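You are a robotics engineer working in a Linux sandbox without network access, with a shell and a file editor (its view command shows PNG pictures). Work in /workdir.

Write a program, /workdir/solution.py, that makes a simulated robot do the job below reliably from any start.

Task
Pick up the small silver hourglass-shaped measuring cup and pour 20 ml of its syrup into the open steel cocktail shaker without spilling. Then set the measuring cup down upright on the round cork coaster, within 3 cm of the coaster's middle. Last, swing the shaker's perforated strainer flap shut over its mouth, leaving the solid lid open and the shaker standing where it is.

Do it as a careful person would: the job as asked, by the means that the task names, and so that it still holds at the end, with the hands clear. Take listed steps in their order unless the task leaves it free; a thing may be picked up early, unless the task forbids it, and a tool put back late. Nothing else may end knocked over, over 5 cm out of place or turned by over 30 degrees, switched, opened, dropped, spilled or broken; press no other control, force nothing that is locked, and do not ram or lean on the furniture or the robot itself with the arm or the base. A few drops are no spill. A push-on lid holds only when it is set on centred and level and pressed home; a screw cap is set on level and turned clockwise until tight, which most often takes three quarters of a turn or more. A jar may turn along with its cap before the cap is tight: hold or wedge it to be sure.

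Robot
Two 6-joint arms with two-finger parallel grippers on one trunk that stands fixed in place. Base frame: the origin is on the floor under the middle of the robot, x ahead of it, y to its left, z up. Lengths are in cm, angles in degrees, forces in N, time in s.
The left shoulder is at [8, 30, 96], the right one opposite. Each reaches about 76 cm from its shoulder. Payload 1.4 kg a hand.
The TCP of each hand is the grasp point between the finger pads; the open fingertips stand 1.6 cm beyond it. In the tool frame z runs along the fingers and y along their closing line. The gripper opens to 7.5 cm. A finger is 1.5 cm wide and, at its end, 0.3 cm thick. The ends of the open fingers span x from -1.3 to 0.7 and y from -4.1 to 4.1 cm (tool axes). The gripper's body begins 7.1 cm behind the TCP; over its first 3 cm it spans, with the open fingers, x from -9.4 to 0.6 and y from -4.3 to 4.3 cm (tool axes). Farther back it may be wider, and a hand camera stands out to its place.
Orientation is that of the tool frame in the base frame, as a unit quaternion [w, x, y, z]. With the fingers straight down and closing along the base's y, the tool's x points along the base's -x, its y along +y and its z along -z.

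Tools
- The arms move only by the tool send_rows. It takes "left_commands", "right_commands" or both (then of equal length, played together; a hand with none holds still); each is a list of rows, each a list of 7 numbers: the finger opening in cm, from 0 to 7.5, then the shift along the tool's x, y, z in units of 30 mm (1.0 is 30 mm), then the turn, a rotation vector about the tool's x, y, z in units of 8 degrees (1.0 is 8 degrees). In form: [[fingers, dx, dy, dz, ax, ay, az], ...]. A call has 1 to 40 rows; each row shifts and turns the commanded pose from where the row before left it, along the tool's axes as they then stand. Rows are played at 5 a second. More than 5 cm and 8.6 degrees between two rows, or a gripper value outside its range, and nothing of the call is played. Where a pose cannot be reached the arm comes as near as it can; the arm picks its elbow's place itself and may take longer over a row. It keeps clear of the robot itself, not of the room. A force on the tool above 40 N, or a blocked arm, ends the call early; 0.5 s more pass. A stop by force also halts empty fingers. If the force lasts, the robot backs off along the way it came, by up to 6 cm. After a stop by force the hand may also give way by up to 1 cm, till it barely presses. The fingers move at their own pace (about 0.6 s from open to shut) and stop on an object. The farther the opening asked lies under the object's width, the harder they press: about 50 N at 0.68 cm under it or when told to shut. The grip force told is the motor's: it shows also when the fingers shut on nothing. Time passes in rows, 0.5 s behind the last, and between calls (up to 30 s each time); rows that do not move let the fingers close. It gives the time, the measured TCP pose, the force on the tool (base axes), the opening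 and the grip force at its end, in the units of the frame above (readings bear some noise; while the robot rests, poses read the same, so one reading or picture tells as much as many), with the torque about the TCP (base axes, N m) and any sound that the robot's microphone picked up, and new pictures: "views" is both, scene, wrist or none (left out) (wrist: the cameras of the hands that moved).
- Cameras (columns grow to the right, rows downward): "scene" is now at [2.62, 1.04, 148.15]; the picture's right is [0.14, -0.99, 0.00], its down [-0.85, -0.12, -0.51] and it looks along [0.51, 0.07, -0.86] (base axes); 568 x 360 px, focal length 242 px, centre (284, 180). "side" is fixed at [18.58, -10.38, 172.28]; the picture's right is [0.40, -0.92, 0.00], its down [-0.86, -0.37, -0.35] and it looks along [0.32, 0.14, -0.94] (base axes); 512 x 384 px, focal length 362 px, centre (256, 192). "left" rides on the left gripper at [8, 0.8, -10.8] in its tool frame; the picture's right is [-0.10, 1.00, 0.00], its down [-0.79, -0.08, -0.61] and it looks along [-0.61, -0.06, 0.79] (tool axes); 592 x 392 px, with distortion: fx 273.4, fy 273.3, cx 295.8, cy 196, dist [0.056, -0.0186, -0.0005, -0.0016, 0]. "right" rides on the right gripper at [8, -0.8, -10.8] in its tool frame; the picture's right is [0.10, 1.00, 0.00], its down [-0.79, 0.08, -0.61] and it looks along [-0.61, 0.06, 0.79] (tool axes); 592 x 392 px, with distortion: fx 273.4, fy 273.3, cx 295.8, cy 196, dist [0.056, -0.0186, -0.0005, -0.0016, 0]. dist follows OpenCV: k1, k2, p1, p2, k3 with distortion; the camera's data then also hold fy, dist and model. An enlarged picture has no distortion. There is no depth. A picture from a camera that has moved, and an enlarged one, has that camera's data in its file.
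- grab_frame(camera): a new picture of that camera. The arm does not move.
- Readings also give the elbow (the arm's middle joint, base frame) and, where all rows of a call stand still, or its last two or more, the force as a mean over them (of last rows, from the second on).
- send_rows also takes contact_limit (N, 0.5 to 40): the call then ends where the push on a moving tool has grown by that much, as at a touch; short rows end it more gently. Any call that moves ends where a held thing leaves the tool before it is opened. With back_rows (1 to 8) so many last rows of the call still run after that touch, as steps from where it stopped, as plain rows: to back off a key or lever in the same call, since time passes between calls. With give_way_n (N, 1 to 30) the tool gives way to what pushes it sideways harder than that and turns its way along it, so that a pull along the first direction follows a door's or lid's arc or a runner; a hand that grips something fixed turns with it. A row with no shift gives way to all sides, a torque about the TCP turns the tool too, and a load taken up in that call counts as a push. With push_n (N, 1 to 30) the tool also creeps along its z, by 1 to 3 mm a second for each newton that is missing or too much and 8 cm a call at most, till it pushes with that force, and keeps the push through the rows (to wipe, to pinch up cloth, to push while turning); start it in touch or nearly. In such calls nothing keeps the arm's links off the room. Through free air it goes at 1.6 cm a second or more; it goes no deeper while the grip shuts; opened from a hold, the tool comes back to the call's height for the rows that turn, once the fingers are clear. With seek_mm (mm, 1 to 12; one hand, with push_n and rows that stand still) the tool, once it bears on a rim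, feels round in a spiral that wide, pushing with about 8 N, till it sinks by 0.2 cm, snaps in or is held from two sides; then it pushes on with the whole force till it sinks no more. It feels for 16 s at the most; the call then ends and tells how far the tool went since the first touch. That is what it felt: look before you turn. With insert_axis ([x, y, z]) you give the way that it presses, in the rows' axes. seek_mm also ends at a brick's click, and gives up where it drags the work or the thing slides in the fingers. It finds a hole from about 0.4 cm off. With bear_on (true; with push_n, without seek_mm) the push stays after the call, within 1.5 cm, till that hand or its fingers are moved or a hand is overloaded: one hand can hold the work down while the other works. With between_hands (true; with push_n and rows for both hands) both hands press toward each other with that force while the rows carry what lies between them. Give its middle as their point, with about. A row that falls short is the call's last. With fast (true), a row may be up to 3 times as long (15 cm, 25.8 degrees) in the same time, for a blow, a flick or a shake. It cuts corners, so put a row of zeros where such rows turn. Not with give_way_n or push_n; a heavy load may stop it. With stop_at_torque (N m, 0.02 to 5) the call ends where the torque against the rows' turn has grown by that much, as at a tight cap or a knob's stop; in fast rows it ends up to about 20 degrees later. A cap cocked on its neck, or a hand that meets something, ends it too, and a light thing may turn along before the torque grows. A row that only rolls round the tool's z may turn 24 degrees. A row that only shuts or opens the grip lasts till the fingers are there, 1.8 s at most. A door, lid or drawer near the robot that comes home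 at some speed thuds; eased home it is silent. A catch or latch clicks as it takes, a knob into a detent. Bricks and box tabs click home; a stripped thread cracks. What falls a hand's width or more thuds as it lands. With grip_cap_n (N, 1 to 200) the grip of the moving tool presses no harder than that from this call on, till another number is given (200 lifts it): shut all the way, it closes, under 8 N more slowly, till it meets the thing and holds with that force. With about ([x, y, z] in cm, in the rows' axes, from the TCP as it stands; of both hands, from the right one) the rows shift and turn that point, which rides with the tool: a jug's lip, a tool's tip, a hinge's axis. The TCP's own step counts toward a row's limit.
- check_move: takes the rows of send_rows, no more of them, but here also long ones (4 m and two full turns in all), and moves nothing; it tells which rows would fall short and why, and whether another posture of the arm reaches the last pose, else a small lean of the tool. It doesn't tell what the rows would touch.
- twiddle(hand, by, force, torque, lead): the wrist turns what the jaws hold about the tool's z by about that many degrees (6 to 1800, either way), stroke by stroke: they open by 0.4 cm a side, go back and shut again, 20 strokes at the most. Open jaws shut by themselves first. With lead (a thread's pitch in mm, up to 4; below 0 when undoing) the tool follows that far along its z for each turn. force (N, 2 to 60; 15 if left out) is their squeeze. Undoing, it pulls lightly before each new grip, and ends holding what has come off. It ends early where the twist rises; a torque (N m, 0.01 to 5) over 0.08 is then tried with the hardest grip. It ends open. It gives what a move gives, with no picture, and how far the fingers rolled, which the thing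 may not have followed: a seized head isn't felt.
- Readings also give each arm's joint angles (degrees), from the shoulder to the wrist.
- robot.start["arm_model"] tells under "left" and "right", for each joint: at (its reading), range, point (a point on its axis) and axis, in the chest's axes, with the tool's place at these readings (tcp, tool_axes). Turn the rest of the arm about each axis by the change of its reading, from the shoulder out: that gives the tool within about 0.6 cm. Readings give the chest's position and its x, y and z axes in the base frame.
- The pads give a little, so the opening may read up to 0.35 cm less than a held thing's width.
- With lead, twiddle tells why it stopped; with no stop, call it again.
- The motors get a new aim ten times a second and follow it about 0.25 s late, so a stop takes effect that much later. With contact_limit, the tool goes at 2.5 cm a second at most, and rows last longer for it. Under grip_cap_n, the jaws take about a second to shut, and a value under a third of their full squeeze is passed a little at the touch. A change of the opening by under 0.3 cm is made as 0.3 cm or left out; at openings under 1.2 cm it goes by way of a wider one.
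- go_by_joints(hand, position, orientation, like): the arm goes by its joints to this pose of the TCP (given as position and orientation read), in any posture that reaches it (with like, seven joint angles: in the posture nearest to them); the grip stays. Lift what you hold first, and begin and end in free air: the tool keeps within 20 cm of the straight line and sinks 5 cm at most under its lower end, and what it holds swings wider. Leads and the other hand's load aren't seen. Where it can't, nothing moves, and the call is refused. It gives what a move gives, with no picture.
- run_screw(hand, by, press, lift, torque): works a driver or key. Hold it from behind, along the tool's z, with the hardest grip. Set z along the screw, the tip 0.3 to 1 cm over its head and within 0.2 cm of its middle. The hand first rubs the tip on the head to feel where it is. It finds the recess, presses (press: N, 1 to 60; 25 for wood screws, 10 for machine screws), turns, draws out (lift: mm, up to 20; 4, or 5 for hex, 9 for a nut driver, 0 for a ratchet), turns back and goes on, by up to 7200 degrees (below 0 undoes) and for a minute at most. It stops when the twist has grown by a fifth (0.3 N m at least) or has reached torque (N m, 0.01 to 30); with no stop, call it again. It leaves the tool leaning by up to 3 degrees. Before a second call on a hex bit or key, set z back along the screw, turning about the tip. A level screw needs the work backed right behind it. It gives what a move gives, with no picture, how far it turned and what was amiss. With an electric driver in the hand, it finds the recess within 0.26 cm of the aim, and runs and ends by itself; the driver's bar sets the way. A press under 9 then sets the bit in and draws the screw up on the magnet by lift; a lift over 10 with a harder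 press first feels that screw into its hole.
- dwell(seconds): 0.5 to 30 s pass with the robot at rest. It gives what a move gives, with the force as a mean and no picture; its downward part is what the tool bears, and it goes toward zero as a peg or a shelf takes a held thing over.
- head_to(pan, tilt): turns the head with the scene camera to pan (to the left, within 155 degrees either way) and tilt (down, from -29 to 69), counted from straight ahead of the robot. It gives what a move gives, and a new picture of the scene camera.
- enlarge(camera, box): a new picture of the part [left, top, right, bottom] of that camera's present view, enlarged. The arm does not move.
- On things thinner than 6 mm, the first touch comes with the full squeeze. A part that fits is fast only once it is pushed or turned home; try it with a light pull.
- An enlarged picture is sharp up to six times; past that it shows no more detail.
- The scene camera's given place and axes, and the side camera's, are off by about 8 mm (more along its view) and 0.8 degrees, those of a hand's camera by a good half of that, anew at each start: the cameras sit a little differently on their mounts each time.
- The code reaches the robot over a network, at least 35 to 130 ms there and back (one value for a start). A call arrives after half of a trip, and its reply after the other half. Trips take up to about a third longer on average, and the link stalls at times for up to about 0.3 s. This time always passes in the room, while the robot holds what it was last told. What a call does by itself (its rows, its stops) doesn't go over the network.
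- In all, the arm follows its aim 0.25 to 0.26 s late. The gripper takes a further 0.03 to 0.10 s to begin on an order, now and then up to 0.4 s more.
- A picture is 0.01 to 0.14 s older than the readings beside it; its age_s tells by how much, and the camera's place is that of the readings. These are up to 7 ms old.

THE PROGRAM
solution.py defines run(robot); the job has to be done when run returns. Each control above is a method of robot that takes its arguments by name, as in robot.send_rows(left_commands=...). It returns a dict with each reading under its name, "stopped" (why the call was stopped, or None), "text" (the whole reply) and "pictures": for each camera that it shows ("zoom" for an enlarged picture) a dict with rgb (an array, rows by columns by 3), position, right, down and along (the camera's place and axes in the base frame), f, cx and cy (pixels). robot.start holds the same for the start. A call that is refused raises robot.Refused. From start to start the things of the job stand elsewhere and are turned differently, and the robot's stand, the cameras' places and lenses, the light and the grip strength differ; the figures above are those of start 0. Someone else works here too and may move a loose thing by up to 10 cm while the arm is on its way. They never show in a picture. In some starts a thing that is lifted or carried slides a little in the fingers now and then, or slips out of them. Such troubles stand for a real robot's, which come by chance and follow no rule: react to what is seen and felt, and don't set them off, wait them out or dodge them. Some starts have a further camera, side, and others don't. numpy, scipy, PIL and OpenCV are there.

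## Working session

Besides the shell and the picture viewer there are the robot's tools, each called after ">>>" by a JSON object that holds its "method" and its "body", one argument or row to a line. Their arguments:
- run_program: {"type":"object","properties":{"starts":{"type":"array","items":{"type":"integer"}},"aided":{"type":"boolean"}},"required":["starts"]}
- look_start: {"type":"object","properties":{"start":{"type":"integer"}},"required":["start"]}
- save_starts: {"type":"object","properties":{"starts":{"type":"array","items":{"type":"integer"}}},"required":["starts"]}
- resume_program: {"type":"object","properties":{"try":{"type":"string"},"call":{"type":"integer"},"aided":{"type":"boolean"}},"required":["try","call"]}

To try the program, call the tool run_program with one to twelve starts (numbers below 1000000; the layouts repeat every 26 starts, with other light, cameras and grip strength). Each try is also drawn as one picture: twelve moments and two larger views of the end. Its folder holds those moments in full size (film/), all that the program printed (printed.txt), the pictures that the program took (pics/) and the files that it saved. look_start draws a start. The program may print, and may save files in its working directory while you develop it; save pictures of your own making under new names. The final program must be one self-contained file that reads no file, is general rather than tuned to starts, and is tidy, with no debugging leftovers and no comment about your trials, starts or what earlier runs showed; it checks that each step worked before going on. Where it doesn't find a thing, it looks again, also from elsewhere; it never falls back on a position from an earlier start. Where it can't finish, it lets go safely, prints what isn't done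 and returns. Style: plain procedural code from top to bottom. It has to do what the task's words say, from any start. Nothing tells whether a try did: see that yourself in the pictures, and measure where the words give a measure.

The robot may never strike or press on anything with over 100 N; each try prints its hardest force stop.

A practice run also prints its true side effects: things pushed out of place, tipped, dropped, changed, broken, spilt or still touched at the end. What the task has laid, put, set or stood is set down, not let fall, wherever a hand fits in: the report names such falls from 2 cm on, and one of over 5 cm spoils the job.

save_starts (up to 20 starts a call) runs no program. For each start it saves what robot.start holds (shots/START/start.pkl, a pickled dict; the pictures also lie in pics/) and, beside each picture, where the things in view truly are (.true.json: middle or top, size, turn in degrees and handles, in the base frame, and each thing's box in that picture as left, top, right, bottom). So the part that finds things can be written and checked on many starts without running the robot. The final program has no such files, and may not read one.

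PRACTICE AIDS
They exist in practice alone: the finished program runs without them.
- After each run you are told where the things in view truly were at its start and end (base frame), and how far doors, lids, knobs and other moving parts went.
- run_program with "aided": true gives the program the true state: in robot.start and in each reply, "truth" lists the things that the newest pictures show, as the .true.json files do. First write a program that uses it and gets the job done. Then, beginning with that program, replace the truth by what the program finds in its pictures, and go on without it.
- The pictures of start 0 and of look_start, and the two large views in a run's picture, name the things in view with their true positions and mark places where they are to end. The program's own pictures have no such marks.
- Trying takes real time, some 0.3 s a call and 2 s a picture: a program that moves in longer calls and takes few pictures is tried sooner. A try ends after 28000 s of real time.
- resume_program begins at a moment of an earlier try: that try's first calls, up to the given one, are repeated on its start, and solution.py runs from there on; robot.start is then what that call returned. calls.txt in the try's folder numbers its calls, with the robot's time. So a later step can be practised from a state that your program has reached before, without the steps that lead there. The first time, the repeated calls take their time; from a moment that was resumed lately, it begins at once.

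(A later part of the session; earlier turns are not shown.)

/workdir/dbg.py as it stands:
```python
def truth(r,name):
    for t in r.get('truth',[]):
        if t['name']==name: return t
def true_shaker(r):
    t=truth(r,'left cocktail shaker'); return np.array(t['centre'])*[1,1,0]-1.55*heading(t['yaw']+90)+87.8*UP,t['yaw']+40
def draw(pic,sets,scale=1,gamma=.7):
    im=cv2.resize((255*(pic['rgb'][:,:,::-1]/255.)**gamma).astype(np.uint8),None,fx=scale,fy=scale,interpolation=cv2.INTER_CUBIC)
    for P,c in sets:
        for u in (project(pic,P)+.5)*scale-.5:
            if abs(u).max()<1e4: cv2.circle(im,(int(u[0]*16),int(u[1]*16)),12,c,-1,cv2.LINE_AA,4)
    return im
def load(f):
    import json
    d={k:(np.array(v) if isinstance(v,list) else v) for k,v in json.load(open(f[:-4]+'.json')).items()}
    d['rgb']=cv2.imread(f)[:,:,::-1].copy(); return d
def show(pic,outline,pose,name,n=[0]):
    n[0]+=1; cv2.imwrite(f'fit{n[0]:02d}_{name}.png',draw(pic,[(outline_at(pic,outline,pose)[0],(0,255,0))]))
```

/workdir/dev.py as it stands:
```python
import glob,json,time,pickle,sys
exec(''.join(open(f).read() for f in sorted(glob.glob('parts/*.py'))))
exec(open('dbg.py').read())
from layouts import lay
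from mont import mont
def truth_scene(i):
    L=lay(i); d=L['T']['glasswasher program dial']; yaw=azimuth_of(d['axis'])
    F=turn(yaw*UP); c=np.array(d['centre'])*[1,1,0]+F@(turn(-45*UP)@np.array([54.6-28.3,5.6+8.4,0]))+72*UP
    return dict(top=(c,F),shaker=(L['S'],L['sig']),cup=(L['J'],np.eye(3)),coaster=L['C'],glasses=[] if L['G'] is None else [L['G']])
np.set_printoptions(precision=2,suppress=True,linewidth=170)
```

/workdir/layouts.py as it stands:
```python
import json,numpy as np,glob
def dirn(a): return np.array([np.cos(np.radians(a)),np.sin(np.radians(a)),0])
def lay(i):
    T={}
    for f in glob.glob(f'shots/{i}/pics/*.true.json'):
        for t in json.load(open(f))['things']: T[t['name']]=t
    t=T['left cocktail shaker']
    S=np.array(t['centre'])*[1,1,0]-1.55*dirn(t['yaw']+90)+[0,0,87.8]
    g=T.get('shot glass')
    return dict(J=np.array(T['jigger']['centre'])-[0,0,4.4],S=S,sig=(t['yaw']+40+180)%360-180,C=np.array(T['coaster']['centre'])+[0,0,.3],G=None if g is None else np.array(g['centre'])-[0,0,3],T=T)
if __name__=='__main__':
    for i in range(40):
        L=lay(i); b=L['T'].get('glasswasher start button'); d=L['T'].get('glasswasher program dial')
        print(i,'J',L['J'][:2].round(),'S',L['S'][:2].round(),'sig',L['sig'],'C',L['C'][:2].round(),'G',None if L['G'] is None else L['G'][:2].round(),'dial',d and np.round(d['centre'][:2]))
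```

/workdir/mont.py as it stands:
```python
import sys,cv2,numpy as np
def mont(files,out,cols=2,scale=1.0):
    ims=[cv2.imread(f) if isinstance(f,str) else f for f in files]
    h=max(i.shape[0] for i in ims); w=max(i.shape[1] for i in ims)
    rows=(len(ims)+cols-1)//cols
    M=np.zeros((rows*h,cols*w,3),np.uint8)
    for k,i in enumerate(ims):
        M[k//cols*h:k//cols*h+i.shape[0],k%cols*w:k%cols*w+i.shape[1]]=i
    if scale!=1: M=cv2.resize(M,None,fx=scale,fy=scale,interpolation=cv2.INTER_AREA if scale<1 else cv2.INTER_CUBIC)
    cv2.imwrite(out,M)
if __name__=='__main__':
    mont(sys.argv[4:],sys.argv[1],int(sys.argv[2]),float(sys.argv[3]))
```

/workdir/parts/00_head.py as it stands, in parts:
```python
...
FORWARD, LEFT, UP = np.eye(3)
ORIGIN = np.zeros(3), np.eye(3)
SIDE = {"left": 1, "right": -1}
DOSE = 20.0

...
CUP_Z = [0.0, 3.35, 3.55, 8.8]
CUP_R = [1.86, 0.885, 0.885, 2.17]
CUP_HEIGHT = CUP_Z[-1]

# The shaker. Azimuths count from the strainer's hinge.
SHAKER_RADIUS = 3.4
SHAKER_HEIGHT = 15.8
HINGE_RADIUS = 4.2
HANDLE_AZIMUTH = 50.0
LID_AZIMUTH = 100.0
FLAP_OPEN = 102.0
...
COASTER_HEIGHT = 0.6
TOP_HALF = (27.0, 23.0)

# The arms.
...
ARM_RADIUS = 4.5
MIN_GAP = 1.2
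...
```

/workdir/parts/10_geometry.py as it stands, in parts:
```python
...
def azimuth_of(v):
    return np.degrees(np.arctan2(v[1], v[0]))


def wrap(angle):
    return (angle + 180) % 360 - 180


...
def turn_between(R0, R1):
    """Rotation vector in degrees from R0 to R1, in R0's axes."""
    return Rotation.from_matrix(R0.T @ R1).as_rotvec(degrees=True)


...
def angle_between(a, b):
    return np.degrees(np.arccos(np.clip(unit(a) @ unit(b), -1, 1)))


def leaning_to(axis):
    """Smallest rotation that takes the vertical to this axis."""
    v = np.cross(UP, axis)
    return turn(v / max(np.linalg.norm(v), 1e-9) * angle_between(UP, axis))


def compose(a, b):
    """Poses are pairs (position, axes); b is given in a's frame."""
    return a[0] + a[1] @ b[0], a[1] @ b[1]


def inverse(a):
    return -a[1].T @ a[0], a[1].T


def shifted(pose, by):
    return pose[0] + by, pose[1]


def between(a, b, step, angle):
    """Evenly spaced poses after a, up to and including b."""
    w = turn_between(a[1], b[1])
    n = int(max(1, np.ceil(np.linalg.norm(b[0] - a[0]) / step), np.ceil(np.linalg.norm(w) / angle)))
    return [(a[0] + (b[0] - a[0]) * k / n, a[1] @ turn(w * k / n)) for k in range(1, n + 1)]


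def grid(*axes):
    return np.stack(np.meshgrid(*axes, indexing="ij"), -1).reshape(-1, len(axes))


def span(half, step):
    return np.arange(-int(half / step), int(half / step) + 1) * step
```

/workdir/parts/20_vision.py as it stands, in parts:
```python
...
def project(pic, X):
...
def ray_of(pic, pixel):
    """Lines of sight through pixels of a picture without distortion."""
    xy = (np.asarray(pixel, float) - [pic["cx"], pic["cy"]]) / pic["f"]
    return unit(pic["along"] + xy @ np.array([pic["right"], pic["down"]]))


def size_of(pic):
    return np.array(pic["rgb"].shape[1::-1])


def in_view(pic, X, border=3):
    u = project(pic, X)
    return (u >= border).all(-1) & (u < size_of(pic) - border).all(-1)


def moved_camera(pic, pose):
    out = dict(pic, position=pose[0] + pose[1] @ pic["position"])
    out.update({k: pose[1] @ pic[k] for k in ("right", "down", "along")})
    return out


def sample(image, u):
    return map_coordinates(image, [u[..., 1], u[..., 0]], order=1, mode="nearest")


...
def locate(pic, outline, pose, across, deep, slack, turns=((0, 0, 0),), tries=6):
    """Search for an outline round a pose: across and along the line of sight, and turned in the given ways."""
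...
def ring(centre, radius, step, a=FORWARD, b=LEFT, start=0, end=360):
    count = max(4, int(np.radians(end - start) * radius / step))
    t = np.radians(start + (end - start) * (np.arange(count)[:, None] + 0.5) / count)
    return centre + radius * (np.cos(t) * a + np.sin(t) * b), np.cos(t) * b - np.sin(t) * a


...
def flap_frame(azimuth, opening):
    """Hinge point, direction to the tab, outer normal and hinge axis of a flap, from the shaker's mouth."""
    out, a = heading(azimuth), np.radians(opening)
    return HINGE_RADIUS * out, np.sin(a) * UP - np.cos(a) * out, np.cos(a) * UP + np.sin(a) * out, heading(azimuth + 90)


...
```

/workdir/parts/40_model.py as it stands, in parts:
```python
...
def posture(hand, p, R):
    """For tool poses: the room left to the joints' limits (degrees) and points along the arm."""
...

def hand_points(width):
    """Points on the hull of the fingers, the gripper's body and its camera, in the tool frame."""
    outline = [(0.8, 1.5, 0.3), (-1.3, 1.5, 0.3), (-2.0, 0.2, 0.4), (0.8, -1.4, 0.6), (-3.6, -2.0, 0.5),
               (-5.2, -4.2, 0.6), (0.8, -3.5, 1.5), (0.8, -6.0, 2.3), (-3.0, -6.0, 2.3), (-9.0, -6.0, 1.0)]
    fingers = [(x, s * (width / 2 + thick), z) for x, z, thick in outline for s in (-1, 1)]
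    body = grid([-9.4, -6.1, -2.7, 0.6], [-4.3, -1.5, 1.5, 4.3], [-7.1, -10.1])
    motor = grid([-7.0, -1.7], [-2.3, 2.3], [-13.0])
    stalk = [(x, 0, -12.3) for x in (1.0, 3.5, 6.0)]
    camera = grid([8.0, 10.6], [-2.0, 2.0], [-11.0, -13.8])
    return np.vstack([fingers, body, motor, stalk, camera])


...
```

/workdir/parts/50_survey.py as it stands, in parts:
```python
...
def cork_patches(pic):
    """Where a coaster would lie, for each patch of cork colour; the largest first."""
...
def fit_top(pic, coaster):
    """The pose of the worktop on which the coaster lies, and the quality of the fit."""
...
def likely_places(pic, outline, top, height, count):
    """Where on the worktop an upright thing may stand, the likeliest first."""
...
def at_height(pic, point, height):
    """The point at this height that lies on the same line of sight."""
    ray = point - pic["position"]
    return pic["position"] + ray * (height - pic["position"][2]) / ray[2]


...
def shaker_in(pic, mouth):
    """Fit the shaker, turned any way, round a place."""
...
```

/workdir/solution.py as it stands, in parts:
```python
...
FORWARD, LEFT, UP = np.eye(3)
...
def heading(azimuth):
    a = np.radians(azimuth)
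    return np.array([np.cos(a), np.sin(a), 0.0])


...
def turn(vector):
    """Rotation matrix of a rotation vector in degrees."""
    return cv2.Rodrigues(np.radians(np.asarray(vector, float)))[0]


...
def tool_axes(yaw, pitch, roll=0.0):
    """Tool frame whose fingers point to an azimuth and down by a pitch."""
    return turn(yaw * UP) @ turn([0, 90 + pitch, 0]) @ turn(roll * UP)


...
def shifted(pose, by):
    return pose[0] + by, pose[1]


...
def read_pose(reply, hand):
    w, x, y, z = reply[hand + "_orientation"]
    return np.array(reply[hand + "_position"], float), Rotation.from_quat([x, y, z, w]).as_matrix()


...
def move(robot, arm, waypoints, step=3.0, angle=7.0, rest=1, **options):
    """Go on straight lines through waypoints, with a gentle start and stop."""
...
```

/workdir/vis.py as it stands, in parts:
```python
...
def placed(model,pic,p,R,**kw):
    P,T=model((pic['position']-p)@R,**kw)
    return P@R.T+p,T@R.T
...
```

```bash
cd /workdir; cut -c1-110 runs/009_start3/calls.txt | sed -n 1,40p; cat runs/009_start3/printed.txt | head -40 | cut -c1-200
```

```text
1 1.6 s head_to
2 4.5 s send_rows
3 4.6 s enlarge
4 6.7 s send_rows
5 7.9 s send_rows
6 8.8 s send_rows
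7 8.9 s enlarge
8 10.8 s send_rows
9 10.8 s enlarge
10 12.2 s send_rows
11 12.2 s enlarge
12 15.9 s send_rows
13 15.9 s enlarge
14 16.1 s enlarge
15 17.7 s send_rows
16 20.9 s send_rows
17 20.9 s enlarge
18 27.8 s send_rows
19 27.9 s enlarge
20 29.9 s send_rows
21 29.9 s enlarge
22 30.7 s send_rows
23 30.7 s enlarge
24 32.8 s send_rows
25 32.8 s enlarge
26 35.4 s dwell
27 36.7 s send_rows
28 36.8 s enlarge
29 39.3 s dwell
30 40.7 s send_rows
31 40.8 s enlarge
32 43.3 s dwell
33 44.8 s send_rows
34 44.8 s enlarge
35 47.4 s dwell
36 48.7 s send_rows
37 48.8 s enlarge
38 51.3 s dwell
39 52.7 s send_rows
40 52.7 s enlarge
mount [-0.95 -0.06  1.92] 0.8148357467966274
go [34.   5.2 92. ] err [0.15 0.3  0.25] [-0.1 -0.3  0.2] q [43.0, 27.5, 0.0, 82.7, 65.2, 87.9, -26.7] F [-1.3, -0.5, 0.1] w 7.5 0.0 None
{'name': 'jigger', 'centre': [36.1, -0.4, 76.4], 'size': [4.4, 4.2, 8.8], 'yaw': -168.0, 'tilt': 0, 'foot_top_z': [72.0, 80.8]}
go [33.4  7.1 88. ] err [-0.   -0.12 -0.1 ] [ 0.6  0.1 -0.3] q [28.3, 0.2, 0.0, 143.3, -9.6, 57.1, -27.7] F [2.6, -1.9, 2.4] w 7.5 0.1 None
go [33.7  6.2 84.9] err [ 0.22 -0.1   0.22] [ 0.4 -0.5 -0. ] q [24.9, 14.8, 0.0, 155.4, -52.8, 48.4, -19.6] F [-0.5, 0.0, 3.6] w 7.5 0.1 None
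go [33.7  6.2 82.4] err [ 0.1  -0.1   0.27] [ 0.2 -0.4 -0.2] q [24.9, 23.2, 0.0, 156.1, -62.0, 48.2, -19.4] F [-0.4, -1.1, 3.7] w 7.5 0.1 None
  jig [35.68 -0.79 72.84] [0.4 0.4] 0.78 in tool [ 6.8  -0.64 10.03] [-0.938  0.016 -0.346]
go [35.6 -0.3 81.2] err [-0.06  0.23  0.03] [-0.1 -0.4 -0.3] q [34.0, 32.5, 0.0, 145.5, -64.1, 56.0, -13.8] F [-1.7, 3.7, 4.4] w 7.5 0.1 None
  jig [35.63 -1.08 72.76] [0.3 0.9] 0.82 in tool [ 7.67 -0.21  3.82] [-0.938  0.008 -0.347]
go [35.6 -0.7 80.6] err [-0.19  0.27 -0.09] [ 0.2  0.3 -0.1] q [34.7, 34.9, 0.0, 144.9, -66.3, 56.7, -12.7] F [-1.3, 1.2, 2.6] w 7.5 0.1 None
  jig [35.54 -0.77 72.72] [-0.2  1.3] 0.69 in tool [7.24 0.15 2.95] [-0.935 -0.008 -0.355]
go [35.6 -0.7 80.6] err [-0.09  0.19 -0.07] [0.2 0.1 0.1] q [34.8, 34.9, 0.0, 144.7, -66.2, 56.9, -12.6] F [-0.4, 2.0, 2.2] w 4.19 26.7 None
  jig [35.56 -0.87 72.69] [-0.5  1.7] 0.72 in tool [7.29 0.04 2.96] [-0.932 -0.008 -0.363]
{'name': 'jigger', 'centre': [36.1, -0.4, 76.4], 'size': [4.4, 4.2, 8.8], 'yaw': -168.0, 'tilt': 0, 'foot_top_z': [72.0, 80.8]}
go [35.6 -0.7 83.6] err [-0.17  0.14 -0.63] [0.8 0.8 0.2] q [34.9, 27.6, 0.0, 144.9, -58.2, 57.2, -12.6] F [1.8, -0.9, -4.1] w 4.19 26.0 None
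go [35.6 -0.7 98.6] err [-0.22  0.33 -1.39] [1.3 1.6 0. ] q [34.8, -1.6, 0.0, 133.6, -16.8, 57.0, -12.8] F [1.5, 0.4, -2.4] w 4.19 26.6 None
  jig [35.27 -0.64 89.38] [0.7 1.3] 0.64 in tool [7.25 0.06 3.02] [-0.927 -0.008 -0.374]
{'name': 'jigger', 'centre': [35.7, -0.3, 93.0], 'size': [4.4, 4.2, 8.8], 'yaw': -168.0, 'tilt': 2, 'foot_top_z': [88.5, 97.5]}
go [58.4  7.9 98.4] err [-0.58 -0.16 -0.55] [ 0.4  0.9 -0.5] q [22.4, 23.3, 0.0, 101.9, -12.9, 86.9, -0.8] F [-8.5, 1.9, -2.3] w 4.19 26.7 None
0 tilt read 1.0 3 [-0.63 -0.22 -1.2 ]
go [59.1  8.2 98.8] err [-0.27  0.19 -0.65] [-0.2  1.5 -0.1] q [23.4, 24.3, 0.0, 100.0, -12.1, 91.6, -8.8] F [-1.2, 1.9, -0.4] w 4.19 26.3 None
10 tilt read 9.3 11 [ 0.36  0.62 -1.24]
go [58.8  7.6 98.8] err [-0.21  0.22 -0.62] [ 0.3  1.3 -0.2] q [24.3, 24.3, 0.0, 100.0, -12.0, 92.6, -9.0] F [0.4, 0.2, 0.0] w 4.19 26.7 None
10 tilt read 9.8 11 [ 0.06  0.02 -1.24]
go [58.7  7.6 99.2] err [-0.14  0.24 -0.5 ] [0.2 1.3 0.1] q [26.6, 24.3, 0.0, 99.9, -12.6, 98.4, -17.3] F [3.8, -0.6, 0.4] w 4.19 26.9 None
20 tilt read 19.6 21 [-0.01  0.04 -1.11]
go [58.7  7.6 99.4] err [-0.15  0.16 -0.41] [-0.1  1.5  0. ] q [27.7, 24.3, 0.0, 100.0, -13.3, 100.9, -21.4] F [-3.1, 1.9, -0.6] w 4.18 26.6 None
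25 tilt read 24.3 26 [-0.03 -0.12 -0.93]
go [58.7  7.6 99.6] err [-0.11  0.15 -0.18] [-0.3  1.2 -0. ] q [28.7, 24.4, 0.0, 100.2, -14.4, 103.5, -25.8] F [0.7, 0.0, 1.5] w 4.18 26.2 None
30 tilt read 29.2 30 [ 0.06 -0.15 -0.77]
go [58.7  7.6 99.8] err [-0.14  0.13 -0.26] [-0.2  1.2 -0.2] q [29.7, 24.7, 0.0, 100.9, -16.4, 105.9, -30.5] F [-0.9, 0.7, 2.1] w 4.18 25.6 None
35 tilt read 34.3 36 [ 0.07 -0.15 -0.74]
go [ 58.7   7.5 100. ] err [-0.1   0.07 -0.04] [-0.4  1.  -0.5] q [30.7, 25.0, 0.0, 101.1, -18.0, 108.1, -35.1] F [0.8, 0.8, 0.3] w 4.18 26.9 None
40 tilt read 39.2 40 [ 0.09 -0.22 -0.52]
go [ 58.7   7.5 100.2] err [-0.08  0.12 -0.1 ] [-0.4  1.2 -0.3] q [31.6, 25.6, 0.0, 101.6, -20.0, 110.6, -39.8] F [-0.2, 0.8, 1.6] w 4.18 26.1 None
45 tilt read 44.2 45 [ 0.12 -0.26 -0.62]
go [ 58.6   7.4 100.4] err [-0.    0.18 -0.03] [-0.3  0.9 -0.2] q [32.5, 26.2, 0.0, 102.2, -22.6, 113.0, -44.9] F [3.2, -2.0, 1.4] w 4.18 26.3 None
50 tilt read 49.4 51 [ 0.17 -0.27 -0.53]
go [ 58.6   7.3 100.6] err [-0.08  0.23  0.09] [-0.5  0.6 -0.1] q [33.3, 26.6, 0.0, 103.2, -25.8, 115.0, -49.8] F [-2.0, 3.3, -0.7] w 4.18 25.6 None
55 tilt read 54.3 56 [ 0.14 -0.14 -0.35]
```

```bash
cd /workdir; cat > e12.py <<'EOF'
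def run(robot):
    pose=read_pose(robot.start,'left')
    arm={"hand":'left',"aim":pose,"pose":pose,"reply":robot.start,"opening":0.0}
    a=(np.array([42.,5,92]),tool_axes(-40,20))
    move(robot,arm,[shifted(pose,6*UP),a])
    b=(a[0],turn(-112*heading(-40))@a[1])
    move(robot,arm,[b],angle=2.5,rest=15)
    print(arm['reply']['text'][:600])
    move(robot,arm,[a])
EOF
cat parts/{00,10,20,30,40}*.py dbg.py e12.py > solution.py
```

```text
(no output)
```

>>> {"method": "resume_program", "body": {
  "try": "009_start3",
  "call": 15,
  "aided": true
}}

```text
start 3: the program ran to its end; ended at 34 s after 4 calls; force stops 0; side effects: spilled 24 ml or g; jigger is still touched; something was spilt; picture: runs/012_start3/film.png
truly, at the start (base frame, cm): jigger middle [36.1, -0.4, 76.4], turned -168.0 degrees; left cocktail shaker middle [58.5, 4.3, 79.9], turned -135.0 degrees; coaster middle [59.1, -15.3, 72.3], turned 88.0 degrees; left cocktail shaker strainer middle [56.9, 0.6, 92.5], turned to 102.0 degrees (shut 0.0, open 104.0); shot glass middle [51.9, 23.6, 75.0], turned 45.0 degrees; glasswasher start button middle [50.9, -22.6, 64.1], slid to -0.0 (shut 0.0, open 0.2); left cocktail shaker lid middle [63.1, 6.0, 91.9], turned to 102.1 degrees (shut 0.0, open 104.0); glasswasher program dial middle [31.9, -4.9, 64.7], turned to 0.0 degrees (shut 0.0, open 240.0)
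truly, at the end (base frame, cm): jigger middle [42.6, 5.4, 87.4], turned -138.0 degrees; left cocktail shaker middle [58.5, 4.3, 79.9], turned -135.0 degrees; coaster middle [59.1, -15.3, 72.3], turned 88.0 degrees; left cocktail shaker strainer middle [56.9, 0.6, 92.5], turned to 102.0 degrees (shut 0.0, open 104.0); left cocktail shaker lid middle [63.1, 6.0, 91.9], turned to 102.1 degrees (shut 0.0, open 104.0); shot glass middle [51.9, 23.6, 75.0], turned 45.0 degrees; glasswasher start button middle [50.9, -22.6, 64.1], slid to -0.0 (shut 0.0, open 0.2); glasswasher program dial middle [31.9, -4.9, 64.7], turned to 0.0 degrees (shut 0.0, open 240.0)
truly, parts that move: left cocktail shaker strainer turns from 0 (shut) to 104 (open) degrees: 102 at the start, 102 to 102 on the way, 102 at the end; glasswasher start button slides from 0 (shut) to 2 (open) mm: -0 at the start, -0 to -0 on the way, -0 at the end; left cocktail shaker lid turns from 0 (shut) to 104 (open) degrees: 102.1 at the start, 102.1 to 102.1 on the way, 102.1 at the end; glasswasher program dial turns from 0 (shut) to 240 (open) degrees: 0 at the start, 0 to 0 on the way, 0 at the end; glasswasher door turns from 0 (shut) to 88 (open) degrees: -0 at the start, -0 to -0 on the way, -0 at the end
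time: 30.0
left_position: [42.2, 4.75, 92.93]
left_orientation: [-0.158, 0.203, -0.677, 0.69]
left_contact_force: [-1.7, 0.6, 1.0]
left_wrist_torque: [0.07, 0.0, 0.05]
left_gripper_width: 4.18
left_finger_force: 25.6
left_joint angles: [15.2, 38.2, 0.0, 138.9, -87.3, 44.9, 93.9]
left_elbow: [23.71, 25.18, 116.72]
left hand out of reach, approached as far as the arm can: row 2 (row 2: joint 4 at its end (1 is at the shoulder); short by 0.2 cm and 3.0 degrees)
right_position: [39.66, -30.16, 88.42]
right_orientation: [-0.002, -0.001, 1.0, 0.0]
right_contact_force: [-0.1, -0.1, 0.1]
right_wrist_t
```

```bash
cd /workdir
cat > t17.py <<'EOF'
from dev import *
K={'cup':(cup_outline,0),'shaker':(tin_outline,15.8),'coaster':(coaster_outline,.6),'glass':(glass_outline,0)}
for i in (2,6,9,10,12,13,16,17,18,20,24,25):
    sc=truth_scene(i); d=f'runs/011_start{i}/pics/'
    view=load(d+'002_scene.png'); t=time.time()
    top,q=fit_top(view,cork_patches(view)[0]); wide=load(d+'003_zoom.png'); top,q=locate(wide,top_outline,top,2,3,[.01,.01,3]); off=top[0]-sc['top'][0]
    tr={'cup':sc['cup'][0],'shaker':sc['shaker'][0],'coaster':sc['coaster'],'glass':sc['glasses'][0]}
    out=[]; pl={}
    for n,(o,h) in K.items():
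        P=likely_places(wide,o,top,h,4); e=np.linalg.norm(P-off-tr[n],axis=1); out.append(f'{n} {e.argmin()} {e.min():.1f}'); pl[n]=P[e.argmin()]
    t1=time.time()-t; t=time.time()
    ps=load(d+'006_zoom.png'); s,qs=shaker_in(ps,pl['shaker']); t2=time.time()-t
    pj=load(d+'005_zoom.png'); I=np.eye(3)
    f=[locate(pj,cup_outline,(pl['cup'],I),1.5,2.5,[.01]*3)[1],locate(pj,glass_outline,(at_height(pj,pl['cup']+8.8*UP,top[0][2]+6)-6*UP,I),1.5,2.5,[.01]*3)[1],shaker_in(pj,at_height(pj,pl['cup']+8.8*UP,top[0][2]+15.8))[1]]
    try:
        pg=load(d+'007_zoom.png'); f+=[locate(pg,glass_outline,(pl['glass'],I),1.5,2.5,[.01]*3)[1],locate(pg,cup_outline,(at_height(pg,pl['glass']+6*UP,top[0][2]+8.8)-8.8*UP,I),1.5,2.5,[.01]*3)[1]]
    except Exception: pass
    print(i,off,*out,'|',round(qs,2),round(wrap(azimuth_of(s[1][:,0])-sc['shaker'][1]),1),np.array(f),round(t1,1),round(t2,1))
EOF
python3 t17.py
```

```text
2 [-0.32 -0.44 -0.06] cup 0 0.1 shaker 0 0.3 coaster 0 0.7 glass 0 0.4 | 0.62 0.3 [0.72 0.25 0.21 0.74 0.38] 1.1 0.5
6 [ 1.26 -0.82 -0.22] cup 0 0.6 shaker 0 0.2 coaster 1 0.5 glass 0 0.7 | 0.68 -1.1 [0.63 0.31 0.12] 1.0 0.5
9 [ 0.93 -1.21  0.99] cup 0 0.6 shaker 0 0.9 coaster 0 0.3 glass 0 0.7 | 0.55 1.3 [0.67 0.25 0.09 0.74 0.36] 1.0 0.5
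10 [ 0.74 -0.69  0.57] cup 0 0.4 shaker 0 0.4 coaster 0 1.0 glass 0 0.7 | 0.58 -1.0 [0.72 0.32 0.11 0.82 0.4 ] 1.1 0.5
12 [ 0.94  0.16 -0.61] cup 0 0.6 shaker 0 0.5 coaster 0 0.1 glass 0 0.8 | 0.66 -0.3 [0.73 0.3  0.13 0.79 0.41] 1.1 0.5
13 [-0.55  0.14 -3.  ] cup 0 0.2 shaker 0 0.8 coaster 0 0.1 glass 0 0.6 | 0.64 -0.3 [0.75 0.27 0.1  0.76 0.37] 1.1 0.6
16 [ 1.85 -2.26 -0.6 ] cup 0 0.9 shaker 0 0.7 coaster 0 0.3 glass 0 0.6 | 0.68 -0.7 [0.73 0.29 0.11 0.78 0.43] 1.2 0.6
17 [1.22 0.47 1.25] cup 0 0.2 shaker 0 0.1 coaster 0 0.3 glass 0 0.6 | 0.53 -1.9 [0.74 0.25 0.1  0.67 0.45] 1.2 0.6
18 [0.89 0.54 1.8 ] cup 0 0.4 shaker 0 0.7 coaster 0 0.4 glass 0 0.2 | 0.67 -0.6 [0.71 0.26 0.15 0.76 0.43] 1.0 0.5
20 [ 1.23  1.07 -0.31] cup 0 0.8 shaker 0 1.1 coaster 0 0.5 glass 0 0.2 | 0.55 1.2 [0.72 0.26 0.16 0.74 0.38] 1.2 0.5
24 [-0.2   0.3  -0.29] cup 0 0.5 shaker 0 0.4 coaster 0 0.5 glass 0 0.7 | 0.67 -1.1 [0.78 0.26 0.13] 1.3 0.6
25 [ 1.4   1.47 -0.5 ] cup 0 0.6 shaker 0 0.8 coaster 0 0.5 glass 0 0.4 | 0.6 -0.0 [0.64 0.25 0.12 0.76 0.42] 1.3 0.6
```

```bash
cd /workdir; python3 - <<'EOF'
s=open('parts/40_model.py').read()
a=s.index('def hand_points(width):')
s=s[:a]+'''def finger_points(width, step=1.5):
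    """Points along the edges of both fingers, in the tool frame."""
    z = np.arange(1.5, -6.1, -step)
    thick = np.interp(z, [-6.0, -1.4, 1.5], [2.3, 0.62, 0.3])
    back = np.interp(z, [-6.0, -4.2, 0.2, 1.5], [-9.0, -5.2, -2.0, -1.3])
    edges = (0.8 + 0 * z, thick), ((back + 0.8) / 2, 0.8 * thick), (back, 0.2 + 0.25 * thick)
    return np.vstack([np.stack([x, s * (width / 2 + y), z], 1) for s in (-1, 1) for x, y in edges])


def body_points():
    """Points on the hull of the gripper's body and its camera, in the tool frame."""
    body = grid([-9.4, -6.1, -2.7, 0.6], [-4.3, -1.5, 1.5, 4.3], [-7.1, -10.1])
    motor = grid([-7.0, -1.7], [-2.3, 2.3], [-13.0])
    stalk = [(x, 0, -12.3) for x in (1.0, 3.5, 6.0)]
    camera = grid([8.0, 10.6], [-2.0, 2.0], [-11.0, -13.8])
    return np.vstack([body, motor, stalk, camera])


def cup_points(pose, heights=(0, 6.0, CUP_HEIGHT)):
    """Points on the hull of the measuring cup."""
    return placed(pose, np.vstack([ring(z * UP, np.interp(z, CUP_Z, CUP_R), 1.3)[0] for z in heights]))


def hand_points(width, cup=None):
    """The hull of a hand and of the cup that it may hold."""
    return np.vstack([finger_points(width), body_points()] + ([] if cup is None else [cup_points(cup)]))


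def outside_cylinder(P, centre, axis, radius, half):
    d = P - centre
    along = d @ axis
    across = np.sqrt(np.maximum(np.einsum("...k,...k->...", d, d) - along ** 2, 0)) - radius
    along = np.abs(along) - half
    return np.hypot(np.maximum(across, 0), np.maximum(along, 0)) + np.minimum(np.maximum(across, along), 0)


def outside_flap(Q, azimuth, opening, half):
    hinge, up, normal, _ = flap_frame(azimuth, opening)
    return np.minimum(outside_cylinder(Q, hinge + HINGE_RADIUS * up + 0.6 * half * normal, normal, 3.5, half),
                      outside_cylinder(Q, hinge + 8.2 * up, normal, 1.1, 0.3))


def outside_things(P, scene, ignore):
    """Distance of points from the wall, its switch, the neighbouring cabinet, the robot's deck and the things."""
    u, v, z = np.moveaxis(placed(inverse(scene["top"]), P), -1, 0)
    Q, middle = placed(inverse(scene["shaker"]), P), -SHAKER_HEIGHT / 2 * UP
    gaps = [26.5 - u, np.maximum(v + 23, 19 - u), np.maximum(v + 31.5, np.maximum(-27 - u, z - 15.5)),
            np.maximum(P[..., 0] - 16, P[..., 2] - 89), outside_flap(Q, LID_AZIMUTH, FLAP_OPEN, 0.8)]
    if "tin" not in ignore:
        gaps.append(outside_cylinder(Q, middle, UP, SHAKER_RADIUS, SHAKER_HEIGHT / 2))
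        gaps.append(outside_cylinder(Q, middle + 5 * heading(HANDLE_AZIMUTH), UP, 1.9, SHAKER_HEIGHT / 2))
    if "strainer" not in ignore:
        gaps.append(outside_flap(Q, 0, scene["opening"], 0.2))
    if "glass" in scene:
        gaps.append(outside_cylinder(P, scene["glass"][0] + 3 * UP, UP, 2.7, 3))
    if "cup" in scene and "cup" not in ignore:
        gaps.append(outside_cylinder(P, scene["cup"][0] + CUP_HEIGHT / 2 * UP, UP, CUP_R[-1], CUP_HEIGHT / 2))
    if "top" not in ignore:
        gaps.append(z)
    return np.min(gaps, 0)


def merit(hand, poses, scene, points, wanted_gap, ignore=()):
    """For each tool pose: below 0 if it is out of reach or too close to something, up to 1 if it is comfortable."""
    p, R = (np.array(x) for x in zip(*poses))
    spare, joints = posture(hand, p, R)
    rating = np.minimum(spare / 15, 1)
    near = np.flatnonzero(rating > -0.5)
    for part in np.array_split(near, len(near) // 1000 + 1):
        P = p[part, None] + points @ R[part].transpose(0, 2, 1)
        other_hand = outside_cylinder(P, parked(OTHER[hand])[0] + 14 * UP, UP, 10, 16)
        gap = np.minimum(np.minimum(outside_things(P, scene, ignore), other_hand).min(1),
                         outside_things(joints[part], scene, ignore).min(1) - ARM_RADIUS)
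        rating[part] = np.minimum(rating[part], (gap - MIN_GAP) / (wanted_gap - MIN_GAP))
    return rating


def parked(hand):
    return np.array([28.0, 34.0 * SIDE[hand], 95.0]), tool_axes(0, 90)
'''
open('parts/40_model.py','w').write(s)
s=open('parts/10_geometry.py').read()
s=s.replace('''def shifted(pose, by):''','''def placed(pose, points):
    return pose[0] + points @ pose[1].T


def shifted(pose, by):''')
open('parts/10_geometry.py','w').write(s)
s=open('parts/00_head.py').read()
s=s.replace('DOSE = 20.0','OTHER = {"left": "right", "right": "left"}\nDOSE = 20.0')
s=s.replace('TOP_HALF = (27.0, 23.0)','TOP_HALF = (27.0, 23.0)\nTOP_HEIGHT = 72.0')
s=s.replace('CUP_HEIGHT = CUP_Z[-1]','CUP_HEIGHT = CUP_Z[-1]\nHELD_WIDTH = 4.2\nGRIP_FORCE = 25\nGRIP_PITCH = 20.0\nGRIP_POINT = np.array([-0.5, 0.0, 7.9])')
open('parts/00_head.py','w').write(s)
EOF
cat > parts/60_plan.py <<'EOF'
# ---------------------------------------------------------------- planning


def wanted_grip():
    """The tool's pose in the cup's frame: the fingertips take the rim, and the camera hangs clear of the top."""
    return GRIP_POINT, tool_axes(0, GRIP_PITCH)


def grip_of(cup):
    """The tool's pose in the cup's frame, from the cup's pose in the tool frame."""
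    grip = inverse(cup)
    return compose((np.zeros(3), turn(-azimuth_of(grip[1][:, 2]) * UP)), grip)


def beside(foot, grip, yaw, back=0.0, up=0.0):
    """The tool's pose at a standing cup, drawn back and raised."""
    return compose(foot, compose((np.zeros(3), turn(yaw * UP)), shifted(grip, [-back, 0, up])))


def plan_stand(hand, scene, foot, grip):
    """The merit and the yaw of the best way to take or leave the cup at a place."""
    yaws = span(130, 5)
    poses = [beside(foot, grip, yaw, *offset) for yaw in yaws for offset in ((0, 0), (4.5, 1.5), (9, 5), (0, 5))]
    rating = merit(hand, poses, scene, hand_points(7.5), 5.0, ("cup", "top")).reshape(len(yaws), -1).min(1)
    k = (rating + 0.1 * np.convolve(rating, np.ones(7) / 7, "same")).argmax()
    return rating[k], yaws[k]


def pouring(shaker, grip, plan, tilt):
    """The tool's pose with the cup tipped about its lip over the shaker's mouth."""
    yaw, side, height = plan
    way = yaw + side
    R = turn(tilt * heading(way + 90)) @ turn(yaw * UP)
    foot = height * UP - 0.6 * heading(way) - R @ (CUP_R[-1] * heading(side) + CUP_HEIGHT * UP)
    level = shaker[0], leaning_to(shaker[1][:, 2])
    return compose(level, compose((foot, R), grip))


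def plan_pour(hand, scene, grip, tilt):
    """The merit and the best (hand's yaw, lip's side, lip's height): low, and forward past the fingertips."""
    facing = azimuth_of(scene["shaker"][0] - [6, 30 * SIDE[hand], 0])
    options = grid(facing + span(60, 10), [-120, -105, -90, -75, -60, -45, 45, 60, 75, 90, 105, 120])
    heights, tilts = np.arange(4.0, 15.1, 1.0), np.linspace(20, tilt + 3, 5)
    poses = [pouring(scene["shaker"], grip, (*option, 0), t) for option in options for t in tilts]
    poses = [shifted(pose, height * UP) for height in heights for pose in poses]
    rating = merit(hand, poses, scene, hand_points(HELD_WIDTH, inverse(grip)), 3.0, ("cup",))
    rating = rating.reshape(len(heights), len(options), -1).min(2)
    liking = np.minimum(rating, 0.4 + 0.3 * rating) - 0.03 * heights[:, None] - 0.004 * np.abs(options[:, 1])
    h, k = np.unravel_index((liking + 2 * np.minimum(rating, 0)).argmax(), rating.shape)
    return rating[h, k], (*options[k], heights[h])


def hand_mask(pic, pose, width, cup):
    """The pixels of a hand camera's picture that the hand itself and its load cover."""
    mask = np.zeros(pic["rgb"].shape[:2], np.uint8)
    parts = np.split(finger_points(width), 2) + [body_points()[:32]]
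    if cup is not None:
        parts += [cup_points(cup, CUP_Z[:2]), cup_points(cup, CUP_Z[2:])]
    for points in parts:
        cv2.fillConvexPoly(mask, cv2.convexHull(np.int32(np.clip(project(pic, placed(pose, points)), -9e3, 9e3))), 1)
    return cv2.dilate(mask, np.ones((9, 9), np.uint8))


def plan_view(arm, scene, target, pitches, near):
    """A pose close to another from which the hand's camera sees the target points well."""
    view = moved_camera(arm["view"], arm["seat"])
    mask = hand_mask(view, ORIGIN, arm["width"], arm["cup"])
    held = 0 if arm["cup"] is None else GRIP_PITCH - angle_between(grip_of(arm["cup"])[1][:, 2], UP) + 90
    rays = ray_of(view, grid([0.22, 0.5, 0.78], [0.17, 0.3, 0.45]) * size_of(view))
    spots = np.vstack([view["position"] + distance * rays for distance in (17, 21, 26, 32)])
    axes = [tool_axes(yaw, pitch - held) for yaw in azimuth_of(near[1][:, 2]) + span(60, 15) for pitch in pitches]
    poses = [(target.mean(0) - R @ spot, R) for R in axes for spot in spots]
    seen = np.array([placed(inverse(pose), target) for pose in poses])
    shown = (in_view(view, seen, 25) & (sample(mask, project(view, seen)) == 0)).mean(1)
    away = [np.linalg.norm(p - near[0]) + np.linalg.norm(turn_between(R, near[1])) / 4 for p, R in poses]
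    rating = merit(arm["hand"], poses, scene, hand_points(arm["width"], arm["cup"]), 6.0)
    k = (np.minimum(rating, 0.5 + 0.3 * rating) + 2 * np.minimum(rating, 0) + 1.5 * shown - 0.012 * np.array(away)).argmax()
    if rating[k] < 0:
        raise Trouble("the hand finds no place to look from")
    return poses[k]


def plan_route(arm, scene, goal):
    """The merit and the waypoints of a clear way from where the hand is to a goal."""
    start, hand = arm["pose"], arm["hand"]
    shoulder = np.array([6, 30 * SIDE[hand], 0])

    def aside(pose, height, back):
        return shifted(pose, max(height - pose[0][2], 0) * UP - back * heading(azimuth_of(pose[0] - shoulder)))

    routes = [[goal]]
    for height, first, second in grid([0, 88, 94, 100, 106], [0, 7, 14], [0, 7, 14]):
        routes.append([aside(start, height, first), aside(goal, height, second), goal])
    halfway = start[1] @ turn(turn_between(start[1], goal[1]) / 2)
    for hub in grid([34, 42], SIDE[hand] * np.array([2, 14, 26]), [96, 103, 110]):
        routes.append([aside(start, start[0][2] + 4, 0), (hub, halfway), aside(goal, goal[0][2] + 4, 0), goal])
    paths = [sum((between(a, b, 2.0, 9.0) for a, b in zip([start] + route, route)), []) for route in routes]
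    rating = merit(hand, [start] + sum(paths, []), scene, hand_points(arm["width"], arm["cup"]), 5.5)
    parts = np.split(rating[1:] - min(rating[0], 0), np.cumsum([len(path) for path in paths])[:-1])
    k = np.argmax([3 * part.min() - 0.1 * (1 - part).sum() - 0.02 * len(part) for part in parts])
    return parts[k].min(), routes[k]


def pushing(shaker, R, spots, opening):
    """For fingers with axes R: the TCP places at which they just touch the strainer from outside, at these spots on it."""
    hinge, up, normal, axis = flap_frame(0, opening)
    origin, F = compose(shaker, (hinge, np.stack([up, axis, normal], 1)))
    to_tip = np.array([-0.3, 0, 1.4])
    fingers = (finger_points(0, 0.4) - to_tip) @ R.transpose(0, 2, 1) @ F
    u, s, w = np.moveaxis(fingers[:, None] + spots[:, None], -1, 0)
    over = (np.hypot(u - HINGE_RADIUS, s) < 3.2) | ((np.abs(u - 8.2) < 1.2) & (np.abs(s) < 1.0))
    lift = np.where(over, -w, -np.inf).max(-1)
    return origin + (spots + lift[..., None] * UP) @ F.T - (R @ to_tip)[:, None], F[:, 2]


def plan_push(hand, scene):
    """The hand's bearing that swings the strainer farthest toward shut, as (liking, poses along the way)."""
    shaker, opening = scene["shaker"], scene["opening"]
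    facing = azimuth_of(shaker[0] - [6, 30 * SIDE[hand], 0])
    R = np.array([tool_axes(*a) for a in grid(facing + span(75, 15), [15, 25, 35, 50, 65, 80], [0, -45, 45, -90, 90])])
    spots = np.array([[HINGE_RADIUS, 0, 0]] + [HINGE_RADIUS * FORWARD + 1.6 * heading(a) for a in span(90, 45)])
    axes = np.repeat(R, len(spots), 0)
    angles = np.linspace(opening, 0, int(opening / 9) + 2)
    stops = [(opening, 2.6)] + [(angle, 0) for angle in angles]
    alive, places, ratings = np.arange(len(axes)), [], np.full((len(stops), len(axes)), -1.0)
    for k, (angle, clear) in enumerate(stops):
        p, normal = pushing(shaker, R, spots, angle)
        places.append(p.reshape(-1, 3) + clear * normal)
        if len(alive):
            poses, now = list(zip(places[k][alive], axes[alive])), dict(scene, opening=angle)
            ratings[k, alive] = np.min([merit(hand, poses, now, body_points(), 3.0),
                                        merit(hand, poses, now, finger_points(0), 2.5, ("strainer", "tin")),
                                        (0.72 - axes[alive, :, 2] @ normal) / 0.6], 0)
            alive = alive[ratings[k, alive] > 0]
    done = (ratings > 0).sum(0)
    worst = np.where(ratings > 0, ratings, 1).min(0)
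    liking = done / len(stops) + (done == len(stops)) + worst + 0.2 * np.maximum(ratings, 0).mean(0)
    k = np.where(done >= min(4, len(stops)), liking, -1).argmax()
    if done[k] < min(4, len(stops)):
        return -1, [], opening
    return liking[k], [(p[k], axes[k]) for p in places[:done[k]]], stops[done[k] - 1][0]
EOF
cat >> parts/00_head.py <<'EOF'
EOF
python3 - <<'EOF'
s=open('/workdir/parts/00_head.py').read().rstrip()+'''


class Trouble(Exception):
    """A step has not worked."""


'''
open('/workdir/parts/00_head.py','w').write(s)
s=open('/workdir/dev.py').read()
s=s.replace("return dict(top=(c,F),shaker=(L['S'],L['sig']),cup=(L['J'],np.eye(3)),coaster=L['C'],glasses=[] if L['G'] is None else [L['G']])",
"""sc=dict(top=(c+F@[0,-.4,0],F),shaker=(L['S'],turn(L['sig']*UP)),cup=(L['J'],np.eye(3)),coaster=(L['C'],np.eye(3)),opening=102.,offset=np.zeros(3))
    if L['G'] is not None: sc['glass']=(L['G'],np.eye(3))
    return sc""")
open('/workdir/dev.py','w').write(s)
EOF
cat > t18.py <<'EOF'
from dev import *
f=lambda x:'('+','.join(f'{v:.2g}' if abs(v)<1.01 else f'{v:.0f}' for v in np.hstack(x))+')'
for i in range(26):
    sc=truth_scene(i); G=wanted_grip(); out=[]; t=time.time()
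    for hand in SIDE:
        l,ps,a=plan_push(hand,dict(sc,cup=sc['coaster']))
        z=ps[0][1][:,2] if ps else UP
        out.append(hand[0].upper()+f(plan_stand(hand,sc,sc['cup'],G))+f(plan_pour(hand,sc,G,75))+f(plan_stand(hand,sc,sc['coaster'],G))+f' push {l:.2f} {a:.0f} y{azimuth_of(z):.0f} p{angle_between(z,UP)-90:.0f}')
    print(i,*out,round(time.time()-t,1),sep=' ')
EOF
python3 t18.py
```

```text
0 L(0.95,-85)(0.94,-56,-60,11)(1,-50) push 3.20 0 y-61 p15 R(1,90)(-0.12,35,-120,14)(1,-15) push 3.20 0 y5 p15 1.4
1 L(0.69,-80)(-0.12,-13,-90,9)(1,-65) push 2.83 0 y-8 p15 R(1,95)(0.22,26,-105,10)(1,55) push 3.20 0 y11 p15 0.9
2 L(1,-95)(0.94,-49,-75,11)(1,-70) push 3.20 0 y-59 p15 R(0.76,85)(0.94,-5,-60,11)(1,70) push 3.20 0 y-20 p15 1.6
3 L(1,-85)(0.94,-26,-60,11)(1,-20) push 3.20 0 y4 p15 R(1,85)(0.94,-5,-60,11)(1,-15) push 3.20 0 y5 p15 1.9
4 L(1,-65)(0.94,-50,-60,11)(1,-45) push 3.20 0 y-35 p15 R(1,70)(0.68,23,-90,13)(1,-10) push 3.20 0 y-12 p15 1.5
5 L(0.48,-80)(0.98,38,45,11)(1,-30) push 2.58 0 y-37 p65 R(1,85)(0.75,50,60,11)(1,50) push 3.19 0 y95 p15 1.3
6 L(0.99,-45)(0.62,-64,105,11)(1,-90) push -1.00 102 y0 p-90 R(1,75)(0.94,10,-60,11)(-0.37,60) push 3.20 0 y35 p35 1.1
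7 L(0.93,-90)(0.98,-5,45,11)(1,-10) push 2.42 0 y-35 p65 R(0.84,90)(0.82,28,60,11)(1,50) push 3.20 0 y83 p15 1.4
8 L(0.88,-80)(0.76,-11,75,12)(1,-65) push -1.00 102 y0 p-90 R(1,95)(0.25,29,120,11)(1,-15) push -1.00 102 y0 p-90 0.8
9 L(1,-80)(0.94,-70,-60,11)(1,-20) push 3.20 0 y-65 p15 R(1,75)(0.99,35,-90,14)(1,-15) push 3.20 0 y-10 p15 1.6
10 L(0.98,-65)(0.98,-64,-45,11)(1,-90) push 3.20 0 y-29 p15 R(1,80)(0.39,40,-105,14)(1,80) push 3.20 0 y10 p15 1.4
11 L(1,-70)(1,11,75,13)(1,-20) push 1.07 51 y-49 p35 R(1,70)(0.067,32,105,13)(1,-5) push -1.00 102 y0 p-90 0.7
12 L(1,-75)(0.78,-31,60,11)(1,-50) push 3.20 0 y24 p15 R(1,80)(0.94,0.38,-60,11)(1,-20) push 3.20 0 y25 p15 1.2
13 L(0.92,-70)(0.58,-14,75,12)(1,-75) push 0.99 76 y-54 p15 R(1,80)(0.71,36,90,12)(1,80) push -1.00 102 y0 p-90 0.7
14 L(1,-80)(0.7,-40,75,11)(1,10) push 3.20 0 y25 p15 R(1,85)(0.94,24,-75,11)(1,25) push 3.20 0 y19 p15 1.2
15 L(1,-70)(0.94,-7,60,11)(1,-25) push -1.00 102 y0 p-90 R(1,75)(0.45,36,90,10)(1,-15) push -1.00 102 y0 p-90 0.8
16 L(1,-80)(0.45,-5,90,12)(1,-20) push -1.00 102 y0 p-90 R(1,90)(-3,31,-105,4)(1,5) push -1.00 102 y0 p-90 0.5
17 L(1,-55)(0.98,-64,-45,11)(1,-5) push 3.20 0 y-39 p15 R(0.89,-5)(0.94,-6,-60,11)(1,-15) push 3.20 0 y-11 p15 1.5
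18 L(0.67,-95)(0.97,-21,45,11)(-0.14,0) push 2.91 0 y4 p15 R(0.86,100)(0.98,-16,-45,11)(1,35) push 3.20 0 y19 p15 1.3
19 L(0.79,-70)(1,42,60,15)(1,-35) push 3.20 0 y-78 p25 R(1,90)(1,61,75,12)(1,-20) push 0.62 85 y11 p15 1.1
20 L(0.89,-60)(0.53,-27,-75,12)(1,-70) push 3.20 0 y-47 p15 R(1,75)(-0.93,31,105,4)(1,60) push 2.55 0 y31 p15 0.9
21 L(0.4,-80)(0.98,-14,45,11)(1,-40) push 2.64 0 y-34 p65 R(1,90)(0.98,69,45,11)(1,45) push 2.82 0 y99 p15 1.2
22 L(1,-75)(0.98,5,45,11)(1,0) push 1.03 68 y-80 p25 R(0.48,55)(0.98,62,45,11)(1,50) push 2.71 0 y92 p15 1.1
23 L(1,-70)(0.63,-8,75,11)(1,-70) push -1.00 102 y0 p-90 R(1,70)(-0.63,30,120,6)(1,55) push -1.00 102 y0 p-90 0.6
24 L(1,-80)(-0.00055,-38,90,10)(1,-45) push -1.00 102 y0 p-90 R(1,80)(0.62,12,-75,11)(1,-20) push 3.20 0 y37 p15 0.8
25 L(1,-50)(0.98,-46,-45,11)(1,-10) push 3.20 0 y-46 p15 R(0.78,35)(0.91,21,-75,12)(1,-10) push 3.20 0 y-4 p15 1.5
```

```bash
cd /workdir; cat > t19.py <<'EOF'
from dev import *
for i in range(26):
    sc=truth_scene(i); S=sc['shaker']; out=[]
    for h in SIDE:
        d=S[0]-[6,30*SIDE[h],0]; out.append(f"{h[0]} d{np.hypot(d[0],d[1]):.0f} rel{wrap(azimuth_of(S[1][:,0])-azimuth_of(d)):.0f}")
    print(i,S[0][:2].round(),*out,'room',placed(inverse(sc['top']),S[0])[:2].round(),round(azimuth_of(sc['top'][1][:,0])),'hinge in room',round(wrap(azimuth_of(S[1][:,0])-azimuth_of(sc['top'][1][:,0]))))
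EOF
python3 t19.py
```

```text
0 [66. 12.] l d63 rel-142 r d74 rel167 room [13. -3.] 45 hinge in room 157
1 [72.  2.] l d72 rel-58 r d73 rel-107 room [ 10. -14.] 45 hinge in room -126
2 [65. -3.] l d68 rel-117 r d65 rel-171 room [ 2. -8.] 45 hinge in room 169
3 [57.  5.] l d57 rel-69 r d62 rel-130 room [-3. -2.] 45 hinge in room -140
4 [65.  9.] l d63 rel-109 r d71 rel-162 room [10. -5.] 45 hinge in room -174
5 [44. 15.] l d41 rel31 r d59 rel-41 room [-6. 14.] 45 hinge in room -36
6 [64. -9.] l d69 rel-28 r d61 rel-82 room [  6. -19.] 0 hinge in room -62
7 [46.  2.] l d49 rel24 r d51 rel-49 room [-9.  4.] 45 hinge in room -56
8 [71.  5.] l d69 rel62 r d74 rel12 room [11. -6.] 45 hinge in room -4
9 [63. 10.] l d61 rel-137 r d69 rel168 room [ 9. -3.] 45 hinge in room 158
10 [61. 17.] l d56 rel-106 r d72 rel-160 room [12.  4.] 45 hinge in room -165
11 [68.  9.] l d65 rel101 r d73 rel50 room [12. -2.] 45 hinge in room 37
12 [55. 11.] l d52 rel-50 r d64 rel-111 room [4. 4.] 45 hinge in room -116
13 [70.  2.] l d70 rel83 r d71 rel33 room [  3. -13.] 45 hinge in room 14
14 [63.  9.] l d61 rel-48 r d69 rel-102 room [ 8. -3.] 45 hinge in room -113
15 [65. 12.] l d61 rel39 r d72 rel-14 room [7. 3.] 45 hinge in room -23
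16 [75. 12.] l d71 rel53 r d81 rel7 room [ 14. -10.] 45 hinge in room -7
17 [59.  6.] l d58 rel-104 r d64 rel-162 room [-2. -2.] 45 hinge in room -173
18 [45. -4.] l d52 rel-31 r d47 rel-106 room [-14.   0.] 45 hinge in room -117
19 [57. 14.] l d53 rel123 r d67 rel64 room [2. 5.] 45 hinge in room 60
20 [72. 10.] l d69 rel-166 r d77 rel146 room [15. -9.] 45 hinge in room 132
21 [46.  3.] l d49 rel57 r d52 rel-16 room [-8.  9.] 45 hinge in room -22
22 [51. -1.] l d55 rel55 r d54 rel-12 room [-7. -2.] 45 hinge in room -25
23 [72.  8.] l d70 rel37 r d76 rel-11 room [ 14. -10.] 45 hinge in room -26
24 [70. -4.] l d72 rel-33 r d69 rel-83 room [14. -7.] 45 hinge in room -106
25 [57. 15.] l d53 rel-119 r d68 rel-176 room [9. 5.] 45 hinge in room -180
```

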